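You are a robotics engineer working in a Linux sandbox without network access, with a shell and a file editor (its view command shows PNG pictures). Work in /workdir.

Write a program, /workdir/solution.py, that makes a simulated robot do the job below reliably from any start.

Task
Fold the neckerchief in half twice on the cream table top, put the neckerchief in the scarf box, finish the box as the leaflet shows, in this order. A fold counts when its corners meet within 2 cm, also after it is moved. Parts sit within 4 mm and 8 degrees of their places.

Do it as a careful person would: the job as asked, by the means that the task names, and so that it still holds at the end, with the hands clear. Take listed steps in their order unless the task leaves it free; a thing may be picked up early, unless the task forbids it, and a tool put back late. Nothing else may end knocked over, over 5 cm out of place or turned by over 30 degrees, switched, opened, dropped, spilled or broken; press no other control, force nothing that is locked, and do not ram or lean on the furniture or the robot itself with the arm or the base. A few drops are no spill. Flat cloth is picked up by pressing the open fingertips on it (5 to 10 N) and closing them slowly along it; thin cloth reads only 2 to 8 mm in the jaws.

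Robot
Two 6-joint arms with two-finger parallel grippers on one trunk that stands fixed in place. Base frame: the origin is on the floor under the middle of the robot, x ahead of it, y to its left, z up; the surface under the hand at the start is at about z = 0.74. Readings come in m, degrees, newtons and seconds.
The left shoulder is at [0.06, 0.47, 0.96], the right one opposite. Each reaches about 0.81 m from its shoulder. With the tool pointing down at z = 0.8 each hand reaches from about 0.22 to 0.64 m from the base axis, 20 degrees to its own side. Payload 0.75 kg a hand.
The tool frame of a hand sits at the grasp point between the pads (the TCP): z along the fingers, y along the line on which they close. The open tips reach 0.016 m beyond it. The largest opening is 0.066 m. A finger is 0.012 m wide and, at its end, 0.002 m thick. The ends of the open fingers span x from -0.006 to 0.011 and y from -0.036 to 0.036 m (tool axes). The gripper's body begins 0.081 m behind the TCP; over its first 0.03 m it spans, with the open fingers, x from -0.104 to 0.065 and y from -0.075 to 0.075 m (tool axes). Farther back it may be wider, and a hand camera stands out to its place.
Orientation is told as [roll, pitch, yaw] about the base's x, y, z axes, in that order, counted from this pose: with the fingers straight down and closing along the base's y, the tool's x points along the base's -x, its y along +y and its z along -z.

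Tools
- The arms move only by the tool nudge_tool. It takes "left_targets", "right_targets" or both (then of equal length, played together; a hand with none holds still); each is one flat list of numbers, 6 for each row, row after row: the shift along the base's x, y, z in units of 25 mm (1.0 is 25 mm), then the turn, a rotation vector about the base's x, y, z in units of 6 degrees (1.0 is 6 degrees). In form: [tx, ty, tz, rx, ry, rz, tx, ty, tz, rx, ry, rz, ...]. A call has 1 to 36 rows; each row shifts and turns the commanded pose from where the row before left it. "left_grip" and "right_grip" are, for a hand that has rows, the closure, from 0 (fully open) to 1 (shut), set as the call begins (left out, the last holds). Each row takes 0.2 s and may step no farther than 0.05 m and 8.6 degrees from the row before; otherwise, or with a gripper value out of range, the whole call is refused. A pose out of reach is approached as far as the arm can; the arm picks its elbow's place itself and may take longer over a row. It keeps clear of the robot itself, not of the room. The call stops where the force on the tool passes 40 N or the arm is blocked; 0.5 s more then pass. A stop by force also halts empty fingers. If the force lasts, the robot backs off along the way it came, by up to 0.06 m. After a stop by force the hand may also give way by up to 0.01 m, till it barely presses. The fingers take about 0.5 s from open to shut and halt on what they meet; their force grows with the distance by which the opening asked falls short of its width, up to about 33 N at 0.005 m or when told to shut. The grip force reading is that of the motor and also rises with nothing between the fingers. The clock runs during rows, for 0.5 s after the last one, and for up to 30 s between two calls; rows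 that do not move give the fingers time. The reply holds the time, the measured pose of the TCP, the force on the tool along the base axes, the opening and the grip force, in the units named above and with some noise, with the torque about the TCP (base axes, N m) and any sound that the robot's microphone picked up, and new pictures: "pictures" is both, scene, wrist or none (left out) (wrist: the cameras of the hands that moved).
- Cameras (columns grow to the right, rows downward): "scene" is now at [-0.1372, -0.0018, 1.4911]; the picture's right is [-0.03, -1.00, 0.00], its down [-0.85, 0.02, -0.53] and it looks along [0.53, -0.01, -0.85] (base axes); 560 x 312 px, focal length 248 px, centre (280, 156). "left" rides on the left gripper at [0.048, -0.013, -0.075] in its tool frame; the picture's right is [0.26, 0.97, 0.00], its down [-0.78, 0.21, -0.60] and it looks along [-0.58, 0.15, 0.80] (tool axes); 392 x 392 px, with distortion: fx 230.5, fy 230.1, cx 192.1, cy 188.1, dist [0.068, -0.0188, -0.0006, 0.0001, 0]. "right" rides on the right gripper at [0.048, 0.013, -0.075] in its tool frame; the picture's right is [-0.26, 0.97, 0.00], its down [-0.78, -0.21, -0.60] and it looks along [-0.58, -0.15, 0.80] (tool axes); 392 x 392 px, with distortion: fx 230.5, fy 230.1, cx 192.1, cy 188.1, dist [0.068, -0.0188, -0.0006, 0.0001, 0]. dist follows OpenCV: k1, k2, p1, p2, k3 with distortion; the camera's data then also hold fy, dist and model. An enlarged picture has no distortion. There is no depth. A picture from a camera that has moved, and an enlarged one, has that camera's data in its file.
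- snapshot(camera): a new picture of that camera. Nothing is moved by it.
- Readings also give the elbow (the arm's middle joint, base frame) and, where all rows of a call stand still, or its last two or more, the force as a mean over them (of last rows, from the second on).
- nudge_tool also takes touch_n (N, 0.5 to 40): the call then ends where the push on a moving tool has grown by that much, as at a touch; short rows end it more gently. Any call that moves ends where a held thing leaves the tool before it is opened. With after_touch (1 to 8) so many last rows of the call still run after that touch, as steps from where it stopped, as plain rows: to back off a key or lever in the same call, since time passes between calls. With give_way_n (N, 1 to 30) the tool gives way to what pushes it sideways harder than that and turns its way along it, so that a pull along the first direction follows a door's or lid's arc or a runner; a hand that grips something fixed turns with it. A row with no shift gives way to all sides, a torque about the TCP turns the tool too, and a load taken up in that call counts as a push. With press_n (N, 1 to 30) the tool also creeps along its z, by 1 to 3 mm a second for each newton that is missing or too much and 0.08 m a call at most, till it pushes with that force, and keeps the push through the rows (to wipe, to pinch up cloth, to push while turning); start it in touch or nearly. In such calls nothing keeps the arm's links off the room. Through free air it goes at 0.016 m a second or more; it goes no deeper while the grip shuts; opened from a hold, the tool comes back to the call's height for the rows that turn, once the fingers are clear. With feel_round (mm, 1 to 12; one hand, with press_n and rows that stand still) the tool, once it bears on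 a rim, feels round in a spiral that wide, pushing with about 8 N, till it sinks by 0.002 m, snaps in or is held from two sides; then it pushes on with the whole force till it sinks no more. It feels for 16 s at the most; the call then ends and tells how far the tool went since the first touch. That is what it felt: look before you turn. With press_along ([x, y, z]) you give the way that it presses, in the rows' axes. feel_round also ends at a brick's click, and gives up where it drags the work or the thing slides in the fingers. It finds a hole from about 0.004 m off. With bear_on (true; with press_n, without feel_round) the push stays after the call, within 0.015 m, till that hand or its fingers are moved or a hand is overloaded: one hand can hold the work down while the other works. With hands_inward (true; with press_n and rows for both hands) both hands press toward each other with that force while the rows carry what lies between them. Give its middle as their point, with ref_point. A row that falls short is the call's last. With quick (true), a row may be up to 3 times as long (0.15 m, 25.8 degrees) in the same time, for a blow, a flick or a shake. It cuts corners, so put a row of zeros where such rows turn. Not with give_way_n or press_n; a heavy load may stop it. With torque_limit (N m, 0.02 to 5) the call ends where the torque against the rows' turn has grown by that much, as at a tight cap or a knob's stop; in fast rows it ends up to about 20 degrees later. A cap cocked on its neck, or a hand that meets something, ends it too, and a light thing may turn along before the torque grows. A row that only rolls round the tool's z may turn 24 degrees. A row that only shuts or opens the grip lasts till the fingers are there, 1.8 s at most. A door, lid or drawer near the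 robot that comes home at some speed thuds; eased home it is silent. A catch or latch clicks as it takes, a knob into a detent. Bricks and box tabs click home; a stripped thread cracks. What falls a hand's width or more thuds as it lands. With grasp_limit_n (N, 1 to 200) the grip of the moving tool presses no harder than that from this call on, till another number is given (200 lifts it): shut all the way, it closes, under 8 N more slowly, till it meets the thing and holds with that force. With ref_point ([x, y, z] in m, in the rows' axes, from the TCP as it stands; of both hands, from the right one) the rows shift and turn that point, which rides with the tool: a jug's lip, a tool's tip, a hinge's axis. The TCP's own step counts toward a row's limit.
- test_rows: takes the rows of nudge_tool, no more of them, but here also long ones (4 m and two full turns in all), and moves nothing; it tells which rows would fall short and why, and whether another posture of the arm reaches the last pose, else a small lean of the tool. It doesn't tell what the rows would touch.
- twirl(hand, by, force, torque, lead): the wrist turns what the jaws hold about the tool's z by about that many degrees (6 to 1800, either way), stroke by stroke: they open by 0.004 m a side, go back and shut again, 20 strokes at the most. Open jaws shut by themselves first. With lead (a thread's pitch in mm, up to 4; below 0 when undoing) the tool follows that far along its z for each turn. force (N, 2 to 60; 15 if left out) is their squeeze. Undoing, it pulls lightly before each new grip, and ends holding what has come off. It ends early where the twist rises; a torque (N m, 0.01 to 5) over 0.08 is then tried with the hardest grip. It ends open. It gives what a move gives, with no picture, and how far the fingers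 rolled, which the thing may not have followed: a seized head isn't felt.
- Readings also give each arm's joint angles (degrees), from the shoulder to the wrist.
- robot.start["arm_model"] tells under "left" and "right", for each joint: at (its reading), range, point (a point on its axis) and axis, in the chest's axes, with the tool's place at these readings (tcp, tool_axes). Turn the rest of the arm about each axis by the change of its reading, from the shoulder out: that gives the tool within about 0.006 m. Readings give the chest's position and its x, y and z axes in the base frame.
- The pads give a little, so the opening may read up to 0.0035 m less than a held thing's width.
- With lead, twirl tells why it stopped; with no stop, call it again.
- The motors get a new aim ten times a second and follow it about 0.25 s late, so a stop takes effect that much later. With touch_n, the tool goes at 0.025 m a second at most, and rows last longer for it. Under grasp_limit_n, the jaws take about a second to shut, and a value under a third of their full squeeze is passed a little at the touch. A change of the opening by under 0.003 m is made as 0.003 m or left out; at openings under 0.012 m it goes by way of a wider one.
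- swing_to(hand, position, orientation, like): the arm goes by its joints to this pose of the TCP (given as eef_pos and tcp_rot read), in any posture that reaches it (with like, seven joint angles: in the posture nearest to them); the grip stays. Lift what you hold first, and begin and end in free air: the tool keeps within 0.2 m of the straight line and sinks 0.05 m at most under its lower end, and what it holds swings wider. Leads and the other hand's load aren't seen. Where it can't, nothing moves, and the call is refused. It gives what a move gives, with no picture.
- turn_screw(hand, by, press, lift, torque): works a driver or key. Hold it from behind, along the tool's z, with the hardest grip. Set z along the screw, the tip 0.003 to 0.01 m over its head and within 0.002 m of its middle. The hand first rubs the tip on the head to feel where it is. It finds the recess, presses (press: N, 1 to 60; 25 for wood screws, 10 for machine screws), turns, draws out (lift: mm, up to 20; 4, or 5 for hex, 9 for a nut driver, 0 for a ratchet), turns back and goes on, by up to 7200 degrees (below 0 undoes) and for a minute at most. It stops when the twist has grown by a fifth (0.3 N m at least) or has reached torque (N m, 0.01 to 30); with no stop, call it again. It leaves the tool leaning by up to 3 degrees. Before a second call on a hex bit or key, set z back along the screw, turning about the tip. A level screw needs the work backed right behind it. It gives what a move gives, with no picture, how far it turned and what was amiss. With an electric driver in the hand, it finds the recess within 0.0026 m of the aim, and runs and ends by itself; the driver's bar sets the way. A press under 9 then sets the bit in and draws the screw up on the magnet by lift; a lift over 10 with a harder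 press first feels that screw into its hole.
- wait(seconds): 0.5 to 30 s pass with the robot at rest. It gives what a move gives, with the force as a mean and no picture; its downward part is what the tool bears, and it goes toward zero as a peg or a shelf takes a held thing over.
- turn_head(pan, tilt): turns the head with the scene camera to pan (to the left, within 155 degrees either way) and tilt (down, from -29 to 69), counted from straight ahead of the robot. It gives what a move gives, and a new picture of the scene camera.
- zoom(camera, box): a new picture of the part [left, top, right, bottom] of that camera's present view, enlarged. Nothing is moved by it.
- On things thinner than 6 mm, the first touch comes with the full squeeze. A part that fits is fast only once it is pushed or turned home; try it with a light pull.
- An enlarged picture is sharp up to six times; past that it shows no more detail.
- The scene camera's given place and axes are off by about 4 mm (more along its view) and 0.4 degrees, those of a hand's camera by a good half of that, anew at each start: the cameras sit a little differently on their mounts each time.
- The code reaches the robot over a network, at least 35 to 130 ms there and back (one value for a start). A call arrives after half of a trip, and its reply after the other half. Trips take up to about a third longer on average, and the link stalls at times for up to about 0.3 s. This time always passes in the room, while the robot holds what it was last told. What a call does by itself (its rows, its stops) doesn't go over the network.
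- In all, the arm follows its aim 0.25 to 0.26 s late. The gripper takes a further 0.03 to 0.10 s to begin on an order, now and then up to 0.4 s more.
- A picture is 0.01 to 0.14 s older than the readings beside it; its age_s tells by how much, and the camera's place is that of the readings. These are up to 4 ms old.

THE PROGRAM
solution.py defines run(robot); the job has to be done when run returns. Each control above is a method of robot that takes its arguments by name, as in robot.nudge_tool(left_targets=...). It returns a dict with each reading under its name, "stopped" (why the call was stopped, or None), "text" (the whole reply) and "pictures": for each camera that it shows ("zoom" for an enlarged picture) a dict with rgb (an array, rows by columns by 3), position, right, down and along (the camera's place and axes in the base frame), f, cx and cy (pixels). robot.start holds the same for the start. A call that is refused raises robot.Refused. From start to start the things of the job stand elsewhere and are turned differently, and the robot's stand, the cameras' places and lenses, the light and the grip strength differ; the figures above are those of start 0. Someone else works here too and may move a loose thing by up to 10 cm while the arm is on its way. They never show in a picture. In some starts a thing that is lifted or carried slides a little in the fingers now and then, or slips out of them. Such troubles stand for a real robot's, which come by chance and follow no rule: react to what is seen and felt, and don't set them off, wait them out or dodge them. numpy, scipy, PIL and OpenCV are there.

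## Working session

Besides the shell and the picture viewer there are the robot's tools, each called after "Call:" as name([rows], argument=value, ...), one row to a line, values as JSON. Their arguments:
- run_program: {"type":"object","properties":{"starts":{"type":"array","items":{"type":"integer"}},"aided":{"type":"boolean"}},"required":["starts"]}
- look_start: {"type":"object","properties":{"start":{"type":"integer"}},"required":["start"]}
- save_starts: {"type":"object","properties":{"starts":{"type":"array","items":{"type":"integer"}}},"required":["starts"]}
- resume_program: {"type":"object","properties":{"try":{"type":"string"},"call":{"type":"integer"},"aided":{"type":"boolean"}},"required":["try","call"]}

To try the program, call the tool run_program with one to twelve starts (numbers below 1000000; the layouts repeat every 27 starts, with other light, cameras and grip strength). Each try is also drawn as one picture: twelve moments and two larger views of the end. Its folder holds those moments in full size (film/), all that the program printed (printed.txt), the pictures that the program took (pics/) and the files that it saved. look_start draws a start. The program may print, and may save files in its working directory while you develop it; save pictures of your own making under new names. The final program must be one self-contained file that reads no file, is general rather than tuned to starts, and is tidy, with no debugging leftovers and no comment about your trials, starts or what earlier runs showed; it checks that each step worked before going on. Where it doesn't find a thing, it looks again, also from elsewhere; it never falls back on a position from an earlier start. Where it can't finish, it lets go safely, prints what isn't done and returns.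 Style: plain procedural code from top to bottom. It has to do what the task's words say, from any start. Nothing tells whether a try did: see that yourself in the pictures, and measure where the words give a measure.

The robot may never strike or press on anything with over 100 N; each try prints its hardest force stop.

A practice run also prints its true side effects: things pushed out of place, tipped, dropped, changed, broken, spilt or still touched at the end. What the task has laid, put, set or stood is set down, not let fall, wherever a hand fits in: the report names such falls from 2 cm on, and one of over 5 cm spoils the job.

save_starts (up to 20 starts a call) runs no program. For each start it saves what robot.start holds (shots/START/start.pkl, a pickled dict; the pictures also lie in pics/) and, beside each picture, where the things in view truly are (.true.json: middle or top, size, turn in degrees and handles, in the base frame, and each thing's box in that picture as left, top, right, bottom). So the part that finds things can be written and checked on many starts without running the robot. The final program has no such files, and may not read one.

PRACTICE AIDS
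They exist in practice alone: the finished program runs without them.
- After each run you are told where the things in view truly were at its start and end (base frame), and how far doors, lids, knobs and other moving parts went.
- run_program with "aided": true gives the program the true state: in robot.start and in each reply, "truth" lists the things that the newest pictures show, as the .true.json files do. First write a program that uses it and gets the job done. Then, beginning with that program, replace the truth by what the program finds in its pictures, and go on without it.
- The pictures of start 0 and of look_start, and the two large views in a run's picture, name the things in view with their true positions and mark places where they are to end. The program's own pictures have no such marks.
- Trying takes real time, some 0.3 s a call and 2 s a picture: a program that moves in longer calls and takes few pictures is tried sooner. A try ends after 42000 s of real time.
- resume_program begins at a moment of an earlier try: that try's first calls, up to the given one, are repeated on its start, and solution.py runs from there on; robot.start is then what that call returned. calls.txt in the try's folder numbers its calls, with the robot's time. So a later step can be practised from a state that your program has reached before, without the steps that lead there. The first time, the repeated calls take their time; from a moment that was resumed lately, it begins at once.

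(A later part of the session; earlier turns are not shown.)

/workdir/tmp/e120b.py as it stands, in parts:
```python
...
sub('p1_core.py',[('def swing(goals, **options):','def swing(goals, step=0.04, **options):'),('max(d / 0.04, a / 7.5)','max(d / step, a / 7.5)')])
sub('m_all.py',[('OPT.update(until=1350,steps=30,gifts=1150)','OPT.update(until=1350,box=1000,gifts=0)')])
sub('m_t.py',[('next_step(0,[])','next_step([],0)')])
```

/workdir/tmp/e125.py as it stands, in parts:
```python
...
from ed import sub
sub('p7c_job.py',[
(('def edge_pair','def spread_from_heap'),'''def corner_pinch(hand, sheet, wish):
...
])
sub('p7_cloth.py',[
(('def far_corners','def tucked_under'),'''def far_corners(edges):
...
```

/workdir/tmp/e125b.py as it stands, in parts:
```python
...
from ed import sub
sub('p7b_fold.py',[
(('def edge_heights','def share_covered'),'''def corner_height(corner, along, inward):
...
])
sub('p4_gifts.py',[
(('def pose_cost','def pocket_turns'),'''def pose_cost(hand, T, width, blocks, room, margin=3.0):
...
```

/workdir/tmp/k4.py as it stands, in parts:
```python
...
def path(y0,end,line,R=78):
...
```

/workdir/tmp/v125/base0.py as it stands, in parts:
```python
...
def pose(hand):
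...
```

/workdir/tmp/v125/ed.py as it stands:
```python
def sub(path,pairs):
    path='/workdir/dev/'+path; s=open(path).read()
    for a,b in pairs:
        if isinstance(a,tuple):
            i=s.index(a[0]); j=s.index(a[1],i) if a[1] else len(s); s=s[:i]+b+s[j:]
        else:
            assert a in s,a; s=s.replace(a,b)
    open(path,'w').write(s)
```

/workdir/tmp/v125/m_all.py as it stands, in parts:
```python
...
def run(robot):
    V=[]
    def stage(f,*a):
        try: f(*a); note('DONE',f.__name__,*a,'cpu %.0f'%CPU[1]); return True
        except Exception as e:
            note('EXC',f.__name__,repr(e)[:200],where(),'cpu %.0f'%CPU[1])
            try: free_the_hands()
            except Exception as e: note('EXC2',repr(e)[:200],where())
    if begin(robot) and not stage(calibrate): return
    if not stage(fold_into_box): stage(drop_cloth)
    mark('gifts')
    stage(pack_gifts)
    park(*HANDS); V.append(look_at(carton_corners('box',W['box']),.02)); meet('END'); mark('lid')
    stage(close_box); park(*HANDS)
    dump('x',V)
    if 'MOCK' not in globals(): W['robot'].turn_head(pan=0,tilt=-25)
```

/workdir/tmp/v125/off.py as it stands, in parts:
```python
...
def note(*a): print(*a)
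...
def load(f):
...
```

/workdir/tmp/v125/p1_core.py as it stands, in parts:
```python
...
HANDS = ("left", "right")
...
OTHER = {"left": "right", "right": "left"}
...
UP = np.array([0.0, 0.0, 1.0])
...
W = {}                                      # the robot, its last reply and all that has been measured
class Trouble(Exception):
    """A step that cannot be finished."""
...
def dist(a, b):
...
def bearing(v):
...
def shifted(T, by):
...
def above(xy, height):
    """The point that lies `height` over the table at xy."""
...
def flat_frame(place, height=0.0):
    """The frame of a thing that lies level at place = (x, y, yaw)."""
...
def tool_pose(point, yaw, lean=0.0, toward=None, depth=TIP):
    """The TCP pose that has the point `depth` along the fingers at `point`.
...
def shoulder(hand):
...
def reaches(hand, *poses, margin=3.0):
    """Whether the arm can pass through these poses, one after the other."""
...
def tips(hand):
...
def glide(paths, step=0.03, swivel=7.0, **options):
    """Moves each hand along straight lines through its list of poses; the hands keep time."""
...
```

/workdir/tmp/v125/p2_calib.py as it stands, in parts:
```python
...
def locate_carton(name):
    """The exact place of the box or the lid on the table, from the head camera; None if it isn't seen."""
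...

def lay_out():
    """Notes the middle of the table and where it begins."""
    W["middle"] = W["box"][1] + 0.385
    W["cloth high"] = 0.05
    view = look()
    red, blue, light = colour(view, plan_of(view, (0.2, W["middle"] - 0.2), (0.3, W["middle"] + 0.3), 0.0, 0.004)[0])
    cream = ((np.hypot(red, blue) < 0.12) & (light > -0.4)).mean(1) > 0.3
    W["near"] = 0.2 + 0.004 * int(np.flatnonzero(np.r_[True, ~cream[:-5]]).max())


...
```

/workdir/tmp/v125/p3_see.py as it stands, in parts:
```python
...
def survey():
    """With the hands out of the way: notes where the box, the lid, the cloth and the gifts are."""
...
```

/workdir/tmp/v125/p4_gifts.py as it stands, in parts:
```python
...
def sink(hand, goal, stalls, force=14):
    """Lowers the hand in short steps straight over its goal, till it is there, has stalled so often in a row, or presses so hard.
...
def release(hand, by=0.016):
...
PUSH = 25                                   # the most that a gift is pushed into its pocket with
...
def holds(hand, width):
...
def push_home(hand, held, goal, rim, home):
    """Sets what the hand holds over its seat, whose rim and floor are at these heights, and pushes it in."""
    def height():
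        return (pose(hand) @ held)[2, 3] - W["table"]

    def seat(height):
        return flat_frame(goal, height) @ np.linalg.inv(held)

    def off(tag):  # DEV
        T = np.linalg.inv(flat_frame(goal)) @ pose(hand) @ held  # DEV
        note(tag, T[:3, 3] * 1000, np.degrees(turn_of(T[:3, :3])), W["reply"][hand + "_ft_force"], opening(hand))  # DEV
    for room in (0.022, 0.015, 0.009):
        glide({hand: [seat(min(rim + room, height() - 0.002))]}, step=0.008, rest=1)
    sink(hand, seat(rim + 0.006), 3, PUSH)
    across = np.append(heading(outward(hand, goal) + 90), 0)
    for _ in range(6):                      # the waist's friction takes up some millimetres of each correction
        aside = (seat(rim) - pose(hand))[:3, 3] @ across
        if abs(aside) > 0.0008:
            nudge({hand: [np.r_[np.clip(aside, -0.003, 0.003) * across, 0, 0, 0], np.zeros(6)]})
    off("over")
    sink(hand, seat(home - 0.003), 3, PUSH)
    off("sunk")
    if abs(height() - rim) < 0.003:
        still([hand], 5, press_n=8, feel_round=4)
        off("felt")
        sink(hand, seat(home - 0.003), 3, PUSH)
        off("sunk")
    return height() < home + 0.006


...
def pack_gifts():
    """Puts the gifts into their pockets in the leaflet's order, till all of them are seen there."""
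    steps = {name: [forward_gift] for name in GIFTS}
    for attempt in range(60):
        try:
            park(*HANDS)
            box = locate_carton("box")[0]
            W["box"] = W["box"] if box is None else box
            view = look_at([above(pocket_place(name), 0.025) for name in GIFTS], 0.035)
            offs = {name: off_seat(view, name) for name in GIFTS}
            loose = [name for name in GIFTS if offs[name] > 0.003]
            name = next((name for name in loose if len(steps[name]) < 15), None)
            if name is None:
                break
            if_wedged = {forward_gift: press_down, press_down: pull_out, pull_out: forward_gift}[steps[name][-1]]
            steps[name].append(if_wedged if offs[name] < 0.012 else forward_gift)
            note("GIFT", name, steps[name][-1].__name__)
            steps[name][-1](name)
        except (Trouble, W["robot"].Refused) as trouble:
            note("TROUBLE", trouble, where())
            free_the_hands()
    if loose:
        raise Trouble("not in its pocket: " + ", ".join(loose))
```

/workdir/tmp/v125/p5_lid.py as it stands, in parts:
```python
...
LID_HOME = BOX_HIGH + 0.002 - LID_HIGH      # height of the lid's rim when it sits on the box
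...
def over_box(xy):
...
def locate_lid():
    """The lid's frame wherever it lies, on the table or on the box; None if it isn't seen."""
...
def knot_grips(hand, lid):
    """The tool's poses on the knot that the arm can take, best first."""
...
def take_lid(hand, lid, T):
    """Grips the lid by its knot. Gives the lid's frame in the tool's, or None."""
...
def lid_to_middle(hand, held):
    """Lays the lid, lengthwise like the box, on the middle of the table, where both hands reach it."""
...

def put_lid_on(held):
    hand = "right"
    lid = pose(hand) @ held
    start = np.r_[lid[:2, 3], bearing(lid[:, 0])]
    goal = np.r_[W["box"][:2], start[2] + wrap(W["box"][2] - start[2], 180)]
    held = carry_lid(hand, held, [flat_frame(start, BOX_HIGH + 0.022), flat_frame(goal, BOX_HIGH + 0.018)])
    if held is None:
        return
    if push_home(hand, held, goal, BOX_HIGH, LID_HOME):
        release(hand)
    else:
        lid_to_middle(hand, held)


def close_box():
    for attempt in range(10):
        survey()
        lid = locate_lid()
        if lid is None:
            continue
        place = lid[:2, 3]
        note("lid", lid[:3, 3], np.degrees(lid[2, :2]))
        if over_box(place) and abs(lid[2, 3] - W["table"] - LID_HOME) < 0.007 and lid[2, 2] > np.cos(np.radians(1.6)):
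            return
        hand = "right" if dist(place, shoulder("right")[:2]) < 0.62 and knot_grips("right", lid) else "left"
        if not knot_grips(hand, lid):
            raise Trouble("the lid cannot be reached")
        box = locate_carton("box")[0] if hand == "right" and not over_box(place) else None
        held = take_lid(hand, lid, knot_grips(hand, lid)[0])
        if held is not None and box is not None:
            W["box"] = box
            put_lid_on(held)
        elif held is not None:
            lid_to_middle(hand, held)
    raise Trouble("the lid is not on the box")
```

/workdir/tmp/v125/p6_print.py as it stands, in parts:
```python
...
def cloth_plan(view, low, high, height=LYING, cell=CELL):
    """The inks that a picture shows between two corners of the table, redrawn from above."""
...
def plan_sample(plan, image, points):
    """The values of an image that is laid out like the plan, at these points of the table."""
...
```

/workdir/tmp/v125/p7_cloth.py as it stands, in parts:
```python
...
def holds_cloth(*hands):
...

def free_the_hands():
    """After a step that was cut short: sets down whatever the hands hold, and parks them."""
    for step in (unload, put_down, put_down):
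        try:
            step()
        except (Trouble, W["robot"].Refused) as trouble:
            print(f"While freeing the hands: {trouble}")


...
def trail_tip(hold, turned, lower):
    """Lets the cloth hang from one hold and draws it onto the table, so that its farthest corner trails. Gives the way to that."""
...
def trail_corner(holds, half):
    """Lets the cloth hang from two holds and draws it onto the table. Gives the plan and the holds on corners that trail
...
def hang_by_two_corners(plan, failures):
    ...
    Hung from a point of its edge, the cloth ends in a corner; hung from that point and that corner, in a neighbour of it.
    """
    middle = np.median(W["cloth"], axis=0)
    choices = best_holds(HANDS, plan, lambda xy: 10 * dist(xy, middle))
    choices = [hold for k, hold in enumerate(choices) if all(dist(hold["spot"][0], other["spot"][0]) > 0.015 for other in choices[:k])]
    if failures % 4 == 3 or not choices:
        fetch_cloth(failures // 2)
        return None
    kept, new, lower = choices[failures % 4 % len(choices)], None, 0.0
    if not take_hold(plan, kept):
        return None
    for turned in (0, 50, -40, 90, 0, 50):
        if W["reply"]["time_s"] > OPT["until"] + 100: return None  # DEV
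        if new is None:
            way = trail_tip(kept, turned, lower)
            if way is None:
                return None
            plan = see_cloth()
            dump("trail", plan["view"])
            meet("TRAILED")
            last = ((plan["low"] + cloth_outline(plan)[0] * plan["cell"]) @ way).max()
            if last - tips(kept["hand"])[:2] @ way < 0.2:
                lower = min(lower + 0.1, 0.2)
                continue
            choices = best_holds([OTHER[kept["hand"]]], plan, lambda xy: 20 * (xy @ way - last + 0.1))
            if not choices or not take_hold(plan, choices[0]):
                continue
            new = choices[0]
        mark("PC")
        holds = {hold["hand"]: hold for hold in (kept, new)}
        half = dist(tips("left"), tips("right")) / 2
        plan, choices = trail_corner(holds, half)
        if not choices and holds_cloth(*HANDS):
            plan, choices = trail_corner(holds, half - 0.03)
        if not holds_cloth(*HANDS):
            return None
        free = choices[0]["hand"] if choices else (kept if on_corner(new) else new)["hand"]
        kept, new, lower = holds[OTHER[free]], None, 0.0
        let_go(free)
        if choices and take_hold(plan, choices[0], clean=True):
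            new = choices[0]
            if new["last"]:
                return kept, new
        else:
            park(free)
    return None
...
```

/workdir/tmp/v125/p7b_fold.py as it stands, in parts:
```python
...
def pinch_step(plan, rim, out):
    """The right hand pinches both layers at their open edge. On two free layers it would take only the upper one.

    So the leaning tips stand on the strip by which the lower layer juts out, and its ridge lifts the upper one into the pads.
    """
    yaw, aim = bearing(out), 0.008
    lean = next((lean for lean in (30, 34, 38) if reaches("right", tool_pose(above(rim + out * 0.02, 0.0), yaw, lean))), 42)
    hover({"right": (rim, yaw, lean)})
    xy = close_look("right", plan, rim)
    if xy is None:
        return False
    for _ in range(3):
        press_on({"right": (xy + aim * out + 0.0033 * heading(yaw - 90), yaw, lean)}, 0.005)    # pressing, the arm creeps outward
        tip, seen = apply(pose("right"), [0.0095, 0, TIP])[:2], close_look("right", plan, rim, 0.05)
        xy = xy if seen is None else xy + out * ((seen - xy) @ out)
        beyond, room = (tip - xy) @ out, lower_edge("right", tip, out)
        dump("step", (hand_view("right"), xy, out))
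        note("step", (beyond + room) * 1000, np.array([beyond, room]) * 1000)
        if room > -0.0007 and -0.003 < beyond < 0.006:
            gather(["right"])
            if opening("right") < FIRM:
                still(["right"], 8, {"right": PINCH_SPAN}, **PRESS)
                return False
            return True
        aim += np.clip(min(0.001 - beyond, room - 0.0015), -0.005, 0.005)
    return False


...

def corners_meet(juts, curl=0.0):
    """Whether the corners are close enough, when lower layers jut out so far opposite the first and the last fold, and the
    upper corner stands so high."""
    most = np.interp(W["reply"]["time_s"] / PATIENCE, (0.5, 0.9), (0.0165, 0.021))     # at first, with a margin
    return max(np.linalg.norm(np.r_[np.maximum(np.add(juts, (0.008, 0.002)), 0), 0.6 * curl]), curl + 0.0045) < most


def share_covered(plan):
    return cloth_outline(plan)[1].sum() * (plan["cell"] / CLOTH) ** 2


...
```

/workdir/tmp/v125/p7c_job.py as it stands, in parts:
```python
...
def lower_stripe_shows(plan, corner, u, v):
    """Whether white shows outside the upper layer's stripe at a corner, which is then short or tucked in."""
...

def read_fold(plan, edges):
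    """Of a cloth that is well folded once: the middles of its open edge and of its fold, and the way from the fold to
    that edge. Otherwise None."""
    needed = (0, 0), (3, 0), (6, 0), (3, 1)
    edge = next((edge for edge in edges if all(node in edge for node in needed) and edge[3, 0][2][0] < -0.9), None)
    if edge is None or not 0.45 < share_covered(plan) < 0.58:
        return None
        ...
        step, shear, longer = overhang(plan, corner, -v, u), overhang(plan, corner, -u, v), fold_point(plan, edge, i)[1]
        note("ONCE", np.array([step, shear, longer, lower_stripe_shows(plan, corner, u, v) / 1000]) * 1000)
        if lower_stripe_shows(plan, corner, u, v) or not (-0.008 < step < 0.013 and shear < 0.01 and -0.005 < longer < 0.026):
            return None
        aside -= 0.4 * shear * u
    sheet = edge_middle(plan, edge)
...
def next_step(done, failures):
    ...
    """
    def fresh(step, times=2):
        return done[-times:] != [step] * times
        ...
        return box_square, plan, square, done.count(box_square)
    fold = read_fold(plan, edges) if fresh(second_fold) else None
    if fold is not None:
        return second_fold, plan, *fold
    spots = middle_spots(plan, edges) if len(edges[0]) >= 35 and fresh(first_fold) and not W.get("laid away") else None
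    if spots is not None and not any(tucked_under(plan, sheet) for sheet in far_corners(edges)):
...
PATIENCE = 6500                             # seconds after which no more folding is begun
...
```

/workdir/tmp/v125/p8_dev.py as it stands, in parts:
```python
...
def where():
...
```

```bash
cd /workdir; cat > tmp/e126.py <<'E'
import sys; sys.path.insert(0,'/workdir/dev')
from ed import sub
sub('p7c_job.py',[
('''def read_fold(plan, edges):''','''def notch_at(plan, corner, u, v):
    """How much less the lower layer juts out at a corner than next to it. A deep notch tells that its tip is turned in."""
    fine = cloth_plan(plan["view"], corner - 0.07, corner + 0.07, cell=0.0005)
    red = plan_sample(fine, fine["red"], corner + np.moveaxis(np.mgrid[0:0.04:0.002, -0.03:0.008:0.0005], 0, -1) @ [u, v]) > 0.5
    juts = -0.0005 * red.argmax(1)
    return juts[8:].max() - np.median(juts[4:7])


def read_fold(plan, edges):'''),
('''lower_stripe_shows(plan, corner, u, v) / 1000]) * 1000)
        if lower_stripe_shows(plan, corner, u, v) or not (-0.008 < step < 0.013 and shear < 0.01 and -0.005 < longer < 0.026):
            return None
''','''lower_stripe_shows(plan, corner, u, v) / 1000, notch_at(plan, corner, u, v)]) * 1000)
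        if not (-0.008 < step < 0.013 and shear < 0.01 and -0.005 < longer < 0.026):
            return None
        if lower_stripe_shows(plan, corner, u, v) or notch_at(plan, corner, u, v) > allowed(0.0058, 0.009):
            return None
'''),
('if fresh(second_fold) else','if fresh(second_fold, 3) else'),
('and fresh(first_fold) and','and fresh(first_fold, 3) and'),
('def fresh(step, times=2):','def fresh(step, times):'),
])
sub('p7b_fold.py',[
(('def corners_meet(','def share_covered'),'''def allowed(at_first, at_last):
    """A limit that keeps a margin while there is time to fold anew."""
    return np.interp(W["reply"]["time_s"] / PATIENCE, (0.5, 0.9), (at_first, at_last))


def corners_meet(juts, curl=0.0):
    """Whether the corners are close enough, when lower layers jut out so far opposite the first and the last fold, and the
    upper corner stands so high."""
    return max(np.linalg.norm(np.r_[np.maximum(np.add(juts, (0.008, 0.002)), 0), 0.6 * curl]), curl + 0.0045) < allowed(0.0165, 0.021)


'''),
('yaw, aim = bearing(out), 0.008','yaw, aim = bearing(out), 0.006'),
('for lean in (30, 34, 38) if reaches("right", tool_pose(above(rim + out * 0.02, 0.0), yaw, lean))), 42)',
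 'for lean in (42, 38, 34, 30) if reaches("right", tool_pose(above(rim + out * 0.02, 0.0), yaw, lean))), 46)'),
])
sub('p7_cloth.py',[
('''    kept, new, lower = choices[failures % 4 % len(choices)], None, 0.0
''','''    kept, new, lower, fruitless = choices[failures % 4 % len(choices)], None, 0.0, 0
'''),
('for turned in (0, 50, -40, 90, 0, 50):','for _ in range(6):'),
('''way = trail_tip(kept, turned, lower)
            if way is None:''','''way = trail_tip(kept, (0, 50, -40, 90)[fruitless % 4], lower)
            fruitless += 1
            if way is None:'''),
('''        half = dist(tips("left"), tips("right")) / 2
        plan, choices = trail_corner(holds, half)
        if not choices and holds_cloth(*HANDS):
            plan, choices = trail_corner(holds, half - 0.03)
''','''        plan, choices = trail_corner(holds, dist(tips("left"), tips("right")) / 2)
'''),
('kept, new, lower = holds[OTHER[free]], None, 0.0','kept, new, lower, fruitless = holds[OTHER[free]], None, 0.0, 0'),
])
sub('p2_calib.py',[('''            lay_out()
            return''','''            W["box at first"] = W["box"].copy()
            lay_out()
            return''')])
sub('p5_lid.py',[
('''def put_lid_on(held):''','''def slide_box_back(hand):
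    """By the knot of its lid, slides a box that the work has shifted back to where it stood."""
    back = flat_frame(W["box at first"], 0.003) @ np.linalg.inv(flat_frame(W["box"]))
    glide({hand: [shifted(pose(hand), UP * 0.003), back @ pose(hand)]}, step=0.006, rest=1)
    sink(hand, shifted(pose(hand), -0.008 * UP), 3, PUSH)
    note("SLID", (W["box at first"] - W["box"]) * [1000, 1000, 1])
    W["box"] = W["box at first"]


def put_lid_on(held):'''),
('''BOX_HIGH, LID_HOME):
        release(hand)''','''BOX_HIGH, LID_HOME):
        if dist(W["box"][:2], W["box at first"][:2]) > 0.025:
            slide_box_back(hand)
        release(hand)'''),
(('def close_box():',None),'''def forward_lid(lid):
    """Takes the lid one step nearer to its place: to where the right hand reaches it, or onto the box."""
    place = lid[:2, 3]
    hand = "right" if dist(place, shoulder("right")[:2]) < 0.62 and knot_grips("right", lid) else "left"
    if not knot_grips(hand, lid):
        raise Trouble("the lid cannot be reached")
    box = locate_carton("box")[0] if hand == "right" and not over_box(place) else None
    held = take_lid(hand, lid, knot_grips(hand, lid)[0])
    if held is not None and box is not None:
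        W["box"] = box
        put_lid_on(held)
    elif held is not None:
        lid_to_middle(hand, held)


def close_box():
    """Puts the lid on, till it is seen to sit level and all the way down."""
    for _ in range(12):
        try:
            survey()
            lid = locate_lid()
            if lid is None:
                continue
            note("lid", lid[:3, 3], np.degrees(lid[2, :2]))
            if over_box(lid[:2, 3]) and abs(lid[2, 3] - W["table"] - LID_HOME) < 0.007 and lid[2, 2] > np.cos(np.radians(1.6)):
                return
            forward_lid(lid)
        except (Trouble, W["robot"].Refused) as trouble:
            note("TROUBLE", trouble, where())
            free_the_hands(trouble)
    raise Trouble("the lid is not on the box")
'''),
])
sub('p7_cloth.py',[('''def free_the_hands():
    """After a step that was cut short: sets down whatever the hands hold, and parks them."""
''','''def free_the_hands(reason):
    """After a step that was cut short: sets down whatever the hands hold, and parks them."""
    print(f"A step was cut short: {reason}")
''')])
sub('p7c_job.py',[('free_the_hands()','free_the_hands(trouble)')])
sub('p4_gifts.py',[('free_the_hands()','free_the_hands(trouble)')])
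sub('m_all.py',[('free_the_hands()','free_the_hands(e)'),("    stage(close_box)","    W['box at first']=W['box at first']+[.024,.012,3]\n    stage(close_box)")])
E
python3 tmp/e126.py; sed -n '/^def adjust/,/^def calibrate/p' dev/p2_calib.py; cat dev/mock.py | head -60; cat dev/m_t.py
```

```text
def adjust(views):
    """Fits the joint offsets, the cameras' mounts, the table's height and both cartons' places to the views."""
    arm = [0.015, 0.01, 0.015, 0.04, 0.04, 0.06] + [0.004] * 3 + [0.002] * 3 + [0.002, 0.002, 1e-6] + [0.005] * 3
    spread = np.r_[arm * 2, [0.007] * 3 + [0.005] * 3, [0.02, 0.02, 3.0] * 2, 0.005]
    start = np.r_[np.zeros(42), W["box"], W["lid"], W["table"]]

    def unpack(z):
        x = start + z * spread
        errors = {"scene": {"mount": nudged(np.eye(4), x[36:42])}}
        for hand, part in zip(HANDS, (x[:18], x[18:36])):
            errors[hand] = {"offsets": part[:6], "mount": nudged(np.eye(4), part[6:12]),
                            "base": nudged(frame(shoulder(hand)), part[12:]) @ frame(-shoulder(hand))}
        return errors, {"box": x[42:45], "lid": x[45:48]}, x[48]

    def misses(z):
        errors, places, table = unpack(z)
        corners = {name: carton_corners(name, place, table) for name, place in places.items()}
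        return np.concatenate([edge_misses(view, corners[name], edges, camera_frame(view, errors[view["camera"]]))
                               for view, name, edges in views] + [0.6 * z])

    z = np.zeros(len(start))
    for reach in (4, 3, None):
        z = least_squares(misses, z, loss="soft_l1", f_scale=0.5, max_nfev=15).x
        errors, places, table = unpack(z)
        if reach:
            views = [(view, name, outline_edges(view, carton_corners(name, places[name], table), reach,
                                                camera_frame(view, errors[view["camera"]])))
                     for view, name in {(id(view), name): (view, name) for view, _, _ in views for name in places}.values()]
    for camera, found in errors.items():
        W[camera].update(found)
    W.update(places, table=table)
    return float(np.median(abs(misses(z)))), sum(len(edges) for _, _, edges in views)


def free_lane(margin):
    """The least and the greatest y that are this far from the box and from the lid."""
    return carton_corners("box", W["box"])[:, 1].max() + margin, carton_corners("lid", W["lid"])[:, 1].min() - margin


def lay_out():
    """Notes the middle of the table and where it begins."""
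    W["middle"] = W["box"][1] + 0.385
    W["cloth high"] = 0.05
    view = look()
    red, blue, light = colour(view, plan_of(view, (0.2, W["middle"] - 0.2), (0.3, W["middle"] + 0.3), 0.0, 0.004)[0])
    cream = ((np.hypot(red, blue) < 0.12) & (light > -0.4)).mean(1) > 0.3
    W["near"] = 0.2 + 0.004 * int(np.flatnonzero(np.r_[True, ~cream[:-5]]).max())


def calibrate():
"""dry run: python3 dev/mock.py mark.pkl  (runs solution.py on an ideal kinematic robot; pictures are stale)"""
import sys,os,pickle,glob; import numpy as np
os.makedirs('/workdir/tmp/mock',exist_ok=True); f=os.path.abspath(sys.argv[1]); os.chdir('/workdir/tmp/mock')
G={}; exec(compile(open('/workdir/solution.py').read(),'solution.py','exec'),G); W=G['W']
s,n=pickle.load(open(f,'rb')); R=G['Rotation']
def pic(v):
    T=v['given']; return dict(rgb=v['rgb'],position=T[:3,3],right=T[:3,0],down=T[:3,1],along=T[:3,2],f=v['f'][0],cx=v['centre'][0],cy=v['centre'][1])
P=pic(s['overview'])
class Mock:
    class Refused(Exception): pass
    def __init__(m): m.start=dict(s['reply'],pictures={}); m.r=m.start
    def out(m,**p): m.r=dict(m.r,stopped=None,text='',truth=None,pictures=p); return m.r
    def snapshot(m,camera): return m.out(**{camera:P})
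    def zoom(m,camera,box): return m.out(zoom=P)
    def wait(m,seconds): return m.out()
    def turn_head(m,**k): return m.out(scene=P)
    def swing_to(m,hand,position,orientation,like):
        r=m.r=dict(m.r); r[hand+'_joint angles']=list(like); r[hand+'_eef_pos']=np.array(position); r[hand+'_tcp_rot']=np.array(orientation); return m.out()
    def nudge_tool(m,**k):
        r=m.r=dict(m.r)
        for h in G['HANDS']:
            if h+'_targets' not in k: continue
            rows=np.reshape(k[h+'_targets'],(-1,6)); lim=3 if k.get('quick') else 1
            assert len(rows)<=36 and np.linalg.norm(rows[:,:3],axis=1).max()<=2*lim and np.linalg.norm(rows[:,3:],axis=1).max()<=1.433*lim,('refused',np.abs(rows).max(0))
            q=G['read_joints'](h,r); T=G['chain'](h,q)[0]; T[:3,3]=T[:3,3]; d=np.array(r[h+'_eef_pos'])-T[:3,3]; qs=[q]
            for row in rows:
                T=G['frame'](T[:3,3]+row[:3]*.025,G['turn'](np.radians(6*row[3:]))@T[:3,:3])
                for j in (0,):
                    q2=G['solve_arm'](h,W[h]['base']@T,q,-5)
                if q2 is None: print('MOCK short row',h,T[:3,3]); break
                q=q2; qs.append(q)
            jump=np.degrees(np.abs(np.diff(qs,axis=0))).max(0) if len(qs)>1 else 0
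            if np.max(jump)>25 or len(sys.argv)>2 and np.max(jump)>1: print('MOCK',G['CALLS'][0],h,'rows',len(rows),'q',np.degrees(q).round(),'step',np.round(jump))
            T=G['chain'](h,q)[0]; a=list(r[h+'_joint angles'])
            for i,j in enumerate(G['JOINTS']): a[j]=float(np.degrees(q[i]))
            r[h+'_joint angles']=a; r[h+'_eef_pos']=T[:3,3]+d*0; r[h+'_tcp_rot']=R.from_matrix(T[:3,:3]@G['FINGERS_DOWN']).as_euler('xyz',degrees=True)
            if h+'_grip' in k: r[h+'_grip_width']=max(.066*(1-k[h+'_grip']),.0032)
        return m.out(**({'left':P,'right':P} if k.get('pictures') else {}))
G['MOCK']=True; G['OPT']['steps']=1; G['run'](Mock()); L=open('log.txt').read()
print(L[L.index('EXC'):][-600:] if 'EXC' in L else 'ok')
OPT["relays"]=3
def run(robot):
    begin(robot)
    import glob
    v=pickle.load(open('/workdir/runs/118_start52/388_state.pkl','rb'))[0] if os.path.exists('/workdir/runs/118_start52/388_state.pkl') else pickle.load(open([f for f in glob.glob('/workdir/runs/118_start52/38*_state.pkl')][0],'rb'))[0]
    globals()['look_at']=lambda *a,**k:v
    W['left'].setdefault('tint',W['scene']['tint']); W['right'].setdefault('tint',W['scene']['tint'])
    eh=edge_heights
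    def e2(*a): eh(*a); return 0,0
    globals()['edge_heights']=e2
    globals()['close_look']=lambda hand,plan,xy,*a:xy
    le=lower_edge
    def l2(*a): le(*a); return .005
    globals()['lower_edge']=l2
    step,*a=next_step([],0); note(step.__name__); step(*a); put_down()
    for name in GIFTS:
        globals()['survey']=lambda:0; W['cloth']=np.zeros((0,2))
        pull_out(name); press_down(name); park(*HANDS)
    held=np.linalg.inv(tool_pose(above(pocket_place('lip balm'),.017),0))@flat_frame(pocket_place('lip balm'))
    swing({'right':tool_pose(above(pocket_place('lip balm'),.09),0)})
    note(push_home('right',held,pocket_place('lip balm'),POCKET_TOP,POCKET_FLOOR))
```

```bash
cd /workdir; python3 tmp/bx.py 118 119 122 123 124 125 | cut -c1-150
```

```text
118_28 D-2,-3^10 B-3,-1^10 C3,1 A-17,-24 =32 | 32 T[-2 0] L[6 12]
     BOX D-4,0 B-1,0 C1,0 A-3,4 =6 I[2 5]
118_36 D-4,5 B-13,7 C13,-7 A-2,-6 =29 | 30 T[-4 9] L[0 4]
118_38 D-6,-2^18 B-6,-5^14 C6,5 A-3,-17 =23 | 22 T[-2 1] L[15 16]
118_39 D-10,-20 B-2,-2 C2,2 A-6,-26 =30 | 30 T[14 5] L[4 20]
118_39 D2,-21 B2,-1^5 C-2,1 A-6,-12 =22 | 22 T[18 -1] L[0 14]
118_41 D8,-9^8 B-8,-7^14 C8,7 A6,-2 =26 | 26 T[9 -3] L[8 6]
     BOX D7,-8^9 B-6,-8^14 C6,8 A6,8 =23 I[10 -1]
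118_43 D-18,0^11 B-1,0 C1,0 A-7,6 =21 | 22 T[-1 11] L[6 2]
118_43 D2,-30^6 B-2,0 C2,0 A-2,-20 =31 | 28
118_44 D-18,-22 B-2,6 C2,-6 A-6,-6 =31 | 31 T[-2 -3] L[0 12]
     BOX D-8,-26 B-4,4 C4,-4 A-1,-4 =29 I[-1 -2]
118_46 D3,-34^5 B-1,-2 C1,2 A6,-28 =36 | 35 T[13 -4] L[6 14]
118_51 D-4,-42^7 B-1,2 C1,-2 A-10,-2 =44 | 44 T[39 -1] L[3 26]
118_51 D0,-12^10 B0,2 C0,-2 A-6,-4 =17 | 17 T[9 -2] L[4 12]
     BOX D-1,-10^10 B0,1 C0,-1 A-3,0 =14 I[8 -1]
118_52 D-2,-2 B-4,2 C4,-2 A-2,-10 =12 | 12 T[-3 2] L[0 0]
     BOX D-4,0 B-1,2 C1,-2 A-2,1 =5 I[-2 5]
118_53 D-25,-10^16 B-2,4 C2,-4 A4,-20 =34 | 33 T[3 18] L[9 12]
119_29 D-5,-16 B-10,-13 C10,13 A1,7 =32 | 33 T[23 14] L[2 2]
119_31 D-6,2^5 B-2,2 C2,-2 A-4,-12 =14 | 14 T[-3 3] L[2 4]
     BOX D-4,1^7 B1,2 C-1,-2 A-2,3 =8 I[-3 5]
119_33 D11,6^11 B-3,-8^9 C3,8 A1,-2 =19 | 20 T[-3 -2] L[5 16]
119_34 D10,-29^5 B12,5 C-12,-5 A8,5 =34 | 34 T[29 -2] L[6 15]
119_35 D-2,-13^17 B0,0^6 C0,0 A-2,-5 =21 | 20 T[11 -2] L[10 9]
119_45 D-6,0^6 B-4,-2 C4,2 A-14,4 =18 | 18 T[-2 6] L[2 6]
     BOX D-4,0^6 B-1,-2 C1,2 A-13,12 =18 I[0 5]
119_48 D-8,-2^6 B-2,-4 C2,4 A-20,-24 =36 | 35 T[-4 9] L[4 17]
119_50 D-10,4 B2,-9 C-2,9 A-10,-1 =18 | 18 T[-4 3] L[-4 10]
     BOX D-7,2 B4,-8 C-4,8 A-10,8 =21 I[-3 3]
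122_59 D-3,-18 B2,0 C-2,0 A-2,-2 =19 | 20 T[13 0] L[2 16]
122_59 D-4,-6 B-4,-6 C4,6 A-4,-2 =14 | 15 T[0 2] L[6 26]
122_61 D2,-8 B-2,2 C2,-2 A-4,-6 =11 | 11 T[4 -3] L[-2 10]
122_61 D-4,-2^15 B-4,0^11 C4,0 A-12,6 =18 | 18 T[4 2] L[8 0]
122_63 D0,-3 B-1,6 C1,-6 A-10,-11 =19 | 19 T[5 0] L[2 8]
122_66 D-2,-13 B-2,1 C2,-1 A0,-26 =27 | 25 T[6 0] L[0 26]
122_66 D8,-10 B-2,0 C2,0 A0,-2 =15 | 14 T[4 -1] L[0 11]
123_62 D8,-16 B5,4 C-5,-4 A-2,-22 =26 | 26 T[16 -4] L[2 23]
123_69 D5,-18^5 B5,-2^11 C-5,2 A7,4 =23 | 21 T[19 -2] L[0 11]
123_72 D-19,-6 B1,0 C-1,0 A-19,3 =20 | 20 T[2 6] L[5 2]
123_73 D-5,-10^9 B2,-4 C-2,4 A-11,2 =16 | 15 T[5 3] L[3 1]
     BOX D-7,-6^9 B1,-4 C-1,4 A-8,6 =15 I[6 6]
124_67 D0,-6^6 B0,-2 C0,2 A-6,6 =15 | 16 T[4 -1] L[7 5]
     BOX D-2,-8^6 B1,-4 C-1,4 A-7,10 =19 I[9 3]
124_78 D-12,-2^10 B3,0 C-3,0 A-3,-10 =16 | 16 T[0 9] L[6 2]
124_79 D5,-3 B-1,-1 C1,1 A-1,-21 =22 | 21 T[-5 -5] L[-3 4]
     BOX D-2,0 B-1,0 C1,0 A-1,2 =4 I[-2 -2]
124_80 D0,-6 B0,-4 C0,4 A-34,-32 =48 | 48 T[2 -3] L[5 8]
     BOX D-4,-3^5 B1,-4 C-1,4 A-4,4 =10 I[2 0]
125_108 D-1,-20 B-2,-12 C2,12 A-7,4 =33 | 33 T[27 5]Traceback (most recent call last):
  File "/workdir/tmp/bx.py", line 26, in <module>
    if p[2] in('TWICE','LOW') and p[2][0]+'[' not in t: t+=' %s[%d %d]'%(p[2][0],*cs(l)[:2].round())
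                                                           ~~~~~~~~~~~~^~~~~~~~~~~~~~~~~~~~~~~~~~~~~
TypeError: not enough arguments for format string
```

```bash
cd /workdir; sed -i "s/t+=' %s\[%d %d\]'%(p\[2\]\[0\],\*cs(l)\[:2\].round())/t+=' %s%s'%(p[2][0],cs(l).round().astype(int))/" tmp/bx.py; python3 tmp/bx.py 125 | cut -c1-150
```

```text
125_108 D-1,-20 B-2,-12 C2,12 A-7,4 =33 | 33 T[27  5 12  3]
125_109 D-8,2 B10,0 C-10,0 A-6,2 =19 | 19 T[-5  9  5 -2] L[2]
     BOX D-6,0 B8,-3 C-8,3 A-6,8 =17 I[0 10]
125_110 D18,-18 B-4,0 C4,0 A-24,4 =47 | 47 T[ 13  -4 -17  13]
125_111 D2,-14^11 B0,2 C0,-2 A-4,-10 =19 | 19 T[10 -2 -4  8]
125_112 D-2,-15^6 B-3,-13 C3,13 A-10,-24 =39 | 36 T[15  3 14  3]
125_114 D-5,-6 B-3,4 C3,-4 A-3,-10 =14 | 13 T[ 3  1 -5 -2] L[8]
     BOX D-6,-3 B-4,2 C4,-2 A0,0 =9 I[3 6]
125_117 D0,-16^15 B2,2^9 C-2,-2^7 A-4,-6 =19 | 19 T[16 -2 -4  2]
125_130 D0,-10 B0,-6 C0,6 A-4,-4 =16 | 15 T[11  0  3 -1]
125_130 D-4,-22^5 B-4,-24 C4,24 A-6,22 =49 | 49 T[36  9 21 -4]
125_133 D-5,-18 B3,1 C-3,-1 A-3,-6 =20 | 20 T[ 3 -3 -6 -1] L[6]
     BOX D-10,-12 B2,0 C-2,0 A0,0 =17 I[2 3]
```

```bash
cd /workdir; head -20 tmp/asym.py; cat > tmp/f16.py <<'E'
import sys,glob,re,numpy as np
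def cs(l): return np.array([float(x) for x in l.split('[')[1].split(']')[0].split()])
rows=[]
for run in sys.argv[1:]:
 for d in sorted(glob.glob('/workdir/runs/%s_start*'%run)):
    st=None; once=[]
    try: L=open(d+'/log.txt').readlines()
    except: continue
    for l in L:
        p=l.split()
        if len(p)<4: continue
        if p[2]=='ONCE': once=(once+[cs(l)])[-2:]
        if p[2]=='step' and '[' in l: st=cs(l)
        if p[2]=='pinched' and st is not None:
            R=float(re.findall(r"'right', ([\d.e-]+)",l)[0]) if 'right' in l else None
            if R is not None and len(st)==2: rows.append((st.sum(),st[0],R*1e4,np.mean([o[0] for o in once]),np.mean([o[2] for o in once]),run))
            st=None
for r in sorted(rows): print('%.1f b%.1f R%d s%.0f l%.0f %s'%r,end=' | ')
E
python3 tmp/f16.py 117 118 119 122 123 124 125
```

```text
import sys; sys.path.insert(0,'/workdir/dev')
from off import *
def cs(l): return np.array([float(x) for x in l.split('[')[1].split(']')[0].split()]).reshape(4,3)*1000
for r in sys.argv[1:]:
  for d in sorted(glob.glob('/workdir/runs/%s_start*'%r),key=lambda d:int(d.split('start')[1])):
    L=open(d+'/log.txt').read().split('\n'); name=r+'_'+d.split('start')[1]
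    def at(tag,n,after=False):
        c=[cs(l) for l in L if ' %s ['%tag in l and (int(l.split()[1][1:])>n if after else int(l.split()[1][1:])<=n)]
        return (c[0] if after else c[-1]) if c else None
    for f in sorted(glob.glob(d+'/mark_*_heldB.pkl')):
        n=int(f.split('_')[-2]); o,dr,hg,ld=at('STATE',n),at('drawn',n),at('hangB',n,1),at('laidB',n,1)
        if ld is None: continue
        k=np.argsort(-o[:,1]); C=min(k[:2],key=lambda i:o[i,2]-.3*o[i,0]); B=min(k[2:],key=lambda i:o[i,2]-.3*o[i,0])
        u=unit(o[C,:2]-o[B,:2]); out=np.array([u[1],-u[0]]); mid=(o[C,:2]+o[B,:2])/2
        try: load(near(name,n,'step')); t0=tips('right')[:2]*1000
        except: t0=mid*np.nan
        load(near(name,n,'drawn')); t1=tips('right')*1000; r1=opening('right'); F=W['reply']['right_ft_force']; tilt=np.degrees(pose('right')[2,1])
        W.update(pickle.load(open(f,'rb'))[0])
        print(name,n,'aim %5.1f'%((t0-mid)@u),'hand moved %5.1f %5.1f z %4.1f tilt %4.1f'%((t1[:2]-t0)@out,(t1[:2]-t0)@u,t1[2]-740,tilt),'| drawn L %3.0f R %3.0f'%(-(dr[C]-o[C])[:2]@u,(dr[B]-o[B])[:2]@u),'out L %3.0f R %3.0f'%((dr[C]-o[C])[:2]@out,(dr[B]-o[B])[:2]@out),
          '| len L %3.0f R %3.0f'%(dist(dr[C,:2],t1[:2]),dist(dr[B,:2],t1[:2])),'| hang dz %3.0f'%(hg[C,2]-hg[B,2]),'laid %3.0f %3.0f'%tuple((ld[C]-ld[B])[:2]),'R%.0f/%.0f L%.0f'%(r1*1e4,opening('right')*1e4,opening('left')*1e4))
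-2.5 b-0.4 R20 s8 l13 117 | -0.9 b0.6 R21 s7 l13 117 | -0.6 b-0.0 R23 s12 l20 117 | -0.5 b-2.5 R0 s2 l5 125 | -0.1 b-0.7 R33 s5 l8 117 | 0.0 b-0.1 R20 s8 l10 117 | 0.1 b-0.5 R18 s8 l18 117 | 0.3 b1.6 R16 s4 l9 117 | 0.4 b-0.1 R18 s4 l9 125 | 0.4 b-0.2 R20 s8 l15 117 | 0.4 b0.3 R18 s7 l8 117 | 0.6 b-1.0 R25 s6 l14 117 | 1.0 b0.8 R19 s9 l13 117 | 1.1 b0.6 R0 s4 l10 125 | 1.3 b-0.2 R18 s2 l7 125 | 1.3 b-1.7 R26 s8 l15 124 | 1.6 b1.0 R28 s8 l12 117 | 1.8 b1.2 R21 s8 l11 117 | 2.0 b-1.0 R38 s9 l7 124 | 2.1 b2.1 R22 s6 l11 122 | 2.1 b-0.4 R25 s5 l10 125 | 2.2 b2.7 R26 s7 l7 118 | 2.3 b0.8 R21 s4 l8 125 | 2.4 b-0.1 R0 s3 l9 125 | 2.5 b-0.0 R22 s5 l5 118 | 2.5 b0.0 R15 s10 l16 119 | 2.5 b3.0 R22 s8 l15 125 | 2.5 b1.1 R23 s7 l14 117 | 2.6 b-0.4 R19 s9 l10 124 | 2.7 b3.2 R22 s3 l7 125 | 2.7 b0.9 R14 s3 l6 117 | 2.7 b2.7 R36 s3 l9 122 | 2.8 b-0.2 R26 s5 l7 124 | 2.8 b0.8 R28 s3 l4 119 | 3.0 b1.0 R20 s7 l10 122 | 3.1 b2.1 R19 s9 l10 125 | 3.1 b2.6 R31 s9 l11 125 | 3.4 b-1.1 R21 s3 l8 125 | 3.5 b-2.0 R30 s5 l7 125 | 3.6 b3.1 R14 s6 l8 125 | 3.6 b0.1 R17 s9 l15 118 | 3.6 b2.1 R23 s5 l8 118 | 3.7 b-0.8 R27 s7 l13 123 | 3.7 b-0.8 R28 s7 l14 124 | 3.8 b1.3 R22 s-3 l0 122 | 3.9 b1.4 R25 s7 l10 118 | 4.1 b1.1 R0 s4 l9 125 | 4.2 b1.7 R50 s3 l6 125 | 4.2 b0.7 R28 s8 l11 124 | 4.2 b3.2 R21 s8 l17 119 | 4.2 b-1.3 R28 s5 l8 119 | 4.3 b1.3 R22 s6 l13 124 | 4.5 b2.0 R17 s3 l10 118 | 4.6 b2.6 R22 s5 l12 119 | 4.6 b1.1 R18 s7 l16 118 | 4.7 b-0.8 R19 s8 l12 124 | 4.8 b-0.7 R22 s3 l8 118 | 4.8 b0.3 R22 s6 l11 122 | 4.8 b2.3 R23 s7 l15 125 | 4.9 b3.9 R22 s8 l13 124 | 5.1 b0.6 R42 s7 l9 119 | 5.2 b0.7 R20 s6 l14 118 | 5.3 b1.8 R22 s6 l9 123 | 5.3 b1.3 R40 s2 l5 118 | 5.3 b1.8 R19 s8 l8 123 | 5.3 b1.3 R22 s7 l17 118 | 5.5 b0.0 R21 s8 l13 124 | 5.8 b1.8 R30 s5 l14 125 | 6.2 b1.7 R23 s8 l18 118 | 6.2 b1.8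 R19 s3 l9 119 | 6.6 b1.6 R22 s0 l5 119 | 6.9 b0.9 R22 s7 l8 118 | 7.1 b1.6 R22 s7 l10 122 | 7.5 b2.0 R20 s4 l7 123 | 7.8 b-0.2 R11 s0 l8 118 | 8.0 b3.0 R18 s6 l13 118 | 8.6 b-0.9 R18 s7 l6 125 | 9.0 b0.5 R32 s4 l9 119 | 9.2 b0.2 R22 s7 l5 122 | 
```

```bash
cd /workdir; cat > tmp/f17.py <<'E'
import pickle,numpy as np
S=pickle.load(open('/workdir/tmp/once.pkl','rb'))
o=np.array([[(s['low'][k]-s['up'][k])*1000 for k in (0,1)] for s in S])
np.set_printoptions(precision=1,suppress=True,linewidth=200)
print(len(o)); 
for k in (0,1):
    print('LR'[k],'median',np.median(o[:,k],0),'q',np.percentile(o[:,k],[15,85],axis=0).T.tolist())
print(np.sort(o[:,0,0]).round()); print(np.sort(o[:,1,0]).round()); print(np.sort(o[:,0,1]).round()); print(np.sort(o[:,1,1]).round())
print(np.corrcoef(o[:,0,0].clip(-5,25),o[:,1,0].clip(-5,25))[0,1])
E
python3 tmp/f17.py; python3 tmp/bx.py 118 119 122 123 124 125 | grep -v BOX | python3 -c "
import sys,re,numpy as np
R=[]
for l in sys.stdin:
    m=re.findall(r'[DBCA](-?\d+),(-?\d+)',l); R.append(np.array(m,float))
R=np.array(R); print(len(R)); print('D-B',np.median(R[:,0]-R[:,1],0),'A-C',np.median(R[:,3]-R[:,2],0),'B-C',np.median(R[:,1]-R[:,2],0),'D-C',np.median(R[:,0]-R[:,2],0)); print(np.sort((R[:,0]-R[:,1])[:,1])); print(np.sort((R[:,1]-R[:,2])[:,1])); print(np.sort((R[:,0]-R[:,1])[:,0])); print(np.sort((R[:,1]-R[:,2])[:,0]))"
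```

```text
37
L median [11.  3. -4.] q [[7.000000000000006, 14.000000000000012], [-9.599999999999984, 10.000000000000004], [-11.00000000000001, 0.0]]
R median [12. -1. -2.] q [[5.400000000000004, 14.600000000000012], [-6.000000000000005, 12.799999999999994], [-5.600000000000006, 1.0000000000000009]]
[-6. -3. -2.  0.  1.  7.  7.  8.  8.  8.  9.  9.  9. 10. 10. 11. 11. 11. 11. 11. 12. 12. 12. 12. 13. 13. 13. 14. 14. 14. 14. 14. 15. 18. 18. 23. 24.]
[-48.  -8.  -5.   0.   1.   5.   6.   7.   9.   9.  11.  11.  11.  11.  11.  11.  12.  12.  12.  12.  12.  12.  13.  13.  13.  13.  13.  14.  14.  14.  14.  15.  15.  16.  16.  24.  44.]
[-29. -28. -20. -16. -14. -12.  -6.  -5.  -4.  -4.  -4.  -3.  -3.  -2.  -1.  -1.  -1.  -1.   3.   5.   5.   6.   6.   7.   7.   8.   8.   8.   9.  10.  10.  10.  11.  11.  12.  14.  19.]
[-31. -23.  -9.  -7.  -7.  -6.  -6.  -6.  -5.  -4.  -4.  -3.  -3.  -2.  -2.  -2.  -1.  -1.  -1.  -1.   0.   1.   1.   2.   3.   3.   3.   3.   4.   7.  11.  14.  14.  17.  19.  21.  23.]
-0.16509045419349358
47
D-B [ 0. -6.] A-C [-6. -6.] B-C [-4.  0.] D-C [ -3. -12.]
[-44. -34. -32. -30. -28. -20. -20. -19. -18. -18. -18. -18. -16. -16.
 -14. -14. -14. -13. -10. -10. -10.  -9.  -8.  -6.  -6.  -4.  -4.  -4.
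  -3.  -2.  -2.  -2.  -2.  -2.  -2.  -2.  -2.   0.   0.   0.   2.   2.
   2.   2.   3.  13.  14.]
[-48. -26. -26. -24. -18. -16. -14. -12. -12. -10.  -8.  -8.  -8.  -4.
  -4.  -4.  -4.  -4.  -2.  -2.  -2.   0.   0.   0.   0.   0.   0.   0.
   0.   0.   0.   2.   2.   4.   4.   4.   4.   4.   4.   4.   8.   8.
   8.  10.  12.  12.  14.]
[-23. -20. -18. -17. -16. -15. -12.  -8.  -8.  -7.  -6.  -5.  -4.  -3.
  -2.  -2.  -2.  -2.  -2.   0.   0.   0.   0.   0.   0.   0.   0.   0.
   0.   0.   1.   1.   1.   1.   2.   2.   3.   4.   4.   4.   5.   6.
   9.  10.  14.  16.  22.]
[-26. -20. -16. -12.  -8.  -8.  -8.  -8.  -8.  -8.  -6.  -6.  -6.  -6.
  -4.  -4.  -4.  -4.  -4.  -4.  -4.  -4.  -4.  -4.  -2.  -2.  -2.  -2.
  -2.   0.   0.   0.   0.   0.   0.   2.   4.   4.   4.   4.   4.   6.
   6.  10.  10.  20.  24.]
```

```bash
cd /workdir; cat > tmp/f18.py <<'E'
import sys,glob,re,numpy as np
def cs(l): return np.array([float(x) for x in l.split('[')[1].split(']')[0].split()])
rows=[]
for run in sys.argv[1:]:
 for d in sorted(glob.glob('/workdir/runs/%s_start*'%run)):
    try: L=open(d+'/log.txt').readlines()
    except: continue
    on=False; pr=None
    for l in L:
        p=l.split()
        if len(p)<4: continue
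        if p[2]=='STATE' and p[3]!='MEET':
            c=cs(l).reshape(4,3)*1000
            if on and pr is not None and float(p[-2])<.6:
                for k in (0,1): rows.append((k,pr[k][0],*(c[nr[k]]-c[far[k]])))
            on=False; last=c
        if p[2]=='STEP' and p[3]=='first_fold':
            far=np.argsort(-last[:,0])[:2]; far=far[np.argsort(-last[far,1])]; nr=[k for k in np.argsort(-last[:,1]) if k not in far]; on=True; pr=None
        if on and p[2]=='pressed': pr=[[float(x) for x in m.split(',')] for m in re.findall(r'array\(\[([^\]]*)\]',l)]
R=np.array(rows); ok=(abs(R[:,2]-11)<12)&(abs(R[:,3])<13)
for k in (0,1):
    r=R[ok&(R[:,0]==k)]; print(k,len(r),'x sd',r[:,1].std().round(2),'fit',np.polyfit(r[:,1],r[:,2],1).round(2),'corr',np.corrcoef(r[:,1],r[:,2])[0,1].round(2),'sd',r[:,2].std().round(1))
E
python3 tmp/f18.py 117 118 119 122 123 124 125; grep -l "FIRST_LAY" runs/*/solution.py | awk -F'[/_]' '!s[$2]++' | while read f; do echo -n "$(echo $f | cut -d/ -f2) "; sed -n '/^def first_fold/,/^def cloth_ends/p' $f | grep -A3 'lay_bar' | tail -2 | head -1 | cut -c1-150; done | tail -22
```

```text
102_start6     carry_bar(grips, [(0.32 + out, y, 0.014, 90, 18), (0.262 + out, y, 0.014, 90, 0)], 0.015)
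103_start6     carry_bar(grips, [(0.32 + out, y, 0.014, 90, 18), (0.262 + out, y, 0.014, 90, 0)], 0.015)
104_start10     carry_bar(grips, [(0.32 + out, y, 0.014, 90, 18), (0.262 + out, y, 0.014, 90, 0)], 0.015)
105_start10     carry_bar(grips, [(0.32 + out, y, 0.014, 90, 18), (0.262 + out, y, 0.014, 90, 0)], 0.015)
106_start21     carry_bar(grips, [(0.32 + out, y, 0.014, 90, 18), (0.262 + out, y, 0.014, 90, 0)], 0.015)
107_start21     carry_bar(grips, [(0.32 + out, y, 0.014, 90, 18), (0.262 + out, y, 0.014, 90, 0)], 0.015)
108_start21     carry_bar(grips, [(0.32 + out, y, 0.014, 90, 18), (0.262 + out, y, 0.014, 90, 0)], 0.015)
109_start21     carry_bar(grips, [(0.32 + out, y, 0.014, 90, 18), (0.262 + out, y, 0.014, 90, 0)], 0.015)
110_start21     carry_bar(grips, [(0.32 + out, y, 0.014, 90, 18), (0.262 + out, y, 0.014, 90, 0)], 0.015)
111_start0     carry_bar(grips, [(0.32 + out, y, 0.014, 90, 18), (0.262 + out, y, 0.014, 90, 0)], 0.015)
112_start2     carry_bar(grips, [(0.32 + out, y, 0.014, 90, 18), (0.262 + out, y, 0.014, 90, 0)], 0.015)
113_start2     carry_bar(grips, [(0.32 + out, y, 0.014, 90, 18), (0.262 + out, y, 0.014, 90, 0)], 0.015)
114_start2     carry_bar(grips, [(0.32 + out, y, 0.014, 90, 18), (0.262 + out, y, 0.014, 90, 0)], 0.015)
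115_start2     carry_bar(grips, [(0.32 + out, y, 0.014, 90, 18), (0.262 + out, y, 0.014, 90, 0)], 0.015)
116_start2     carry_bar(grips, [(0.32 + out, y, 0.014, 90, 18), (0.262 + out, y, 0.014, 90, 0)], 0.015)
117_start0     carry_bar(grips, [(0.32 + out, y, 0.014, 90, 18), (0.262 + out, y, 0.014, 90, 0)], 0.015)
118_start28     carry_bar(grips, [(0.32 + out, y, 0.014, 90, 18), (0.262 + out, y, 0.014, 90, 0)], 0.015)
119_start27     carry_bar(grips, [(0.32 + out, y, 0.014, 90, 18), (0.262 + out, y, 0.014, 90, 0)], 0.015)
122_start40     carry_bar(grips, [(0.32 + out, y, 0.014, 90, 18), (0.262 + out, y, 0.014, 90, 0)], 0.015)
123_start56     carry_bar(grips, [(0.32 + out, y, 0.014, 90, 18), (0.262 + out, y, 0.014, 90, 0)], 0.015)
124_start67     carry_bar(grips, [(0.32 + out, y, 0.014, 90, 18), (0.262 + out, y, 0.014, 90, 0)], 0.015)
125_start108     carry_bar(grips, [(0.32 + out, y, 0.014, 90, 18), (0.262 + out, y, 0.014, 90, 0)], 0.015)Traceback (most recent call last):
  File "/workdir/tmp/f18.py", line 14, in <module>
    if on and pr is not None and float(p[-2])<.6:
                                 ~~~~~^^^^^^^
ValueError: could not convert string to float: '0.742]'
```

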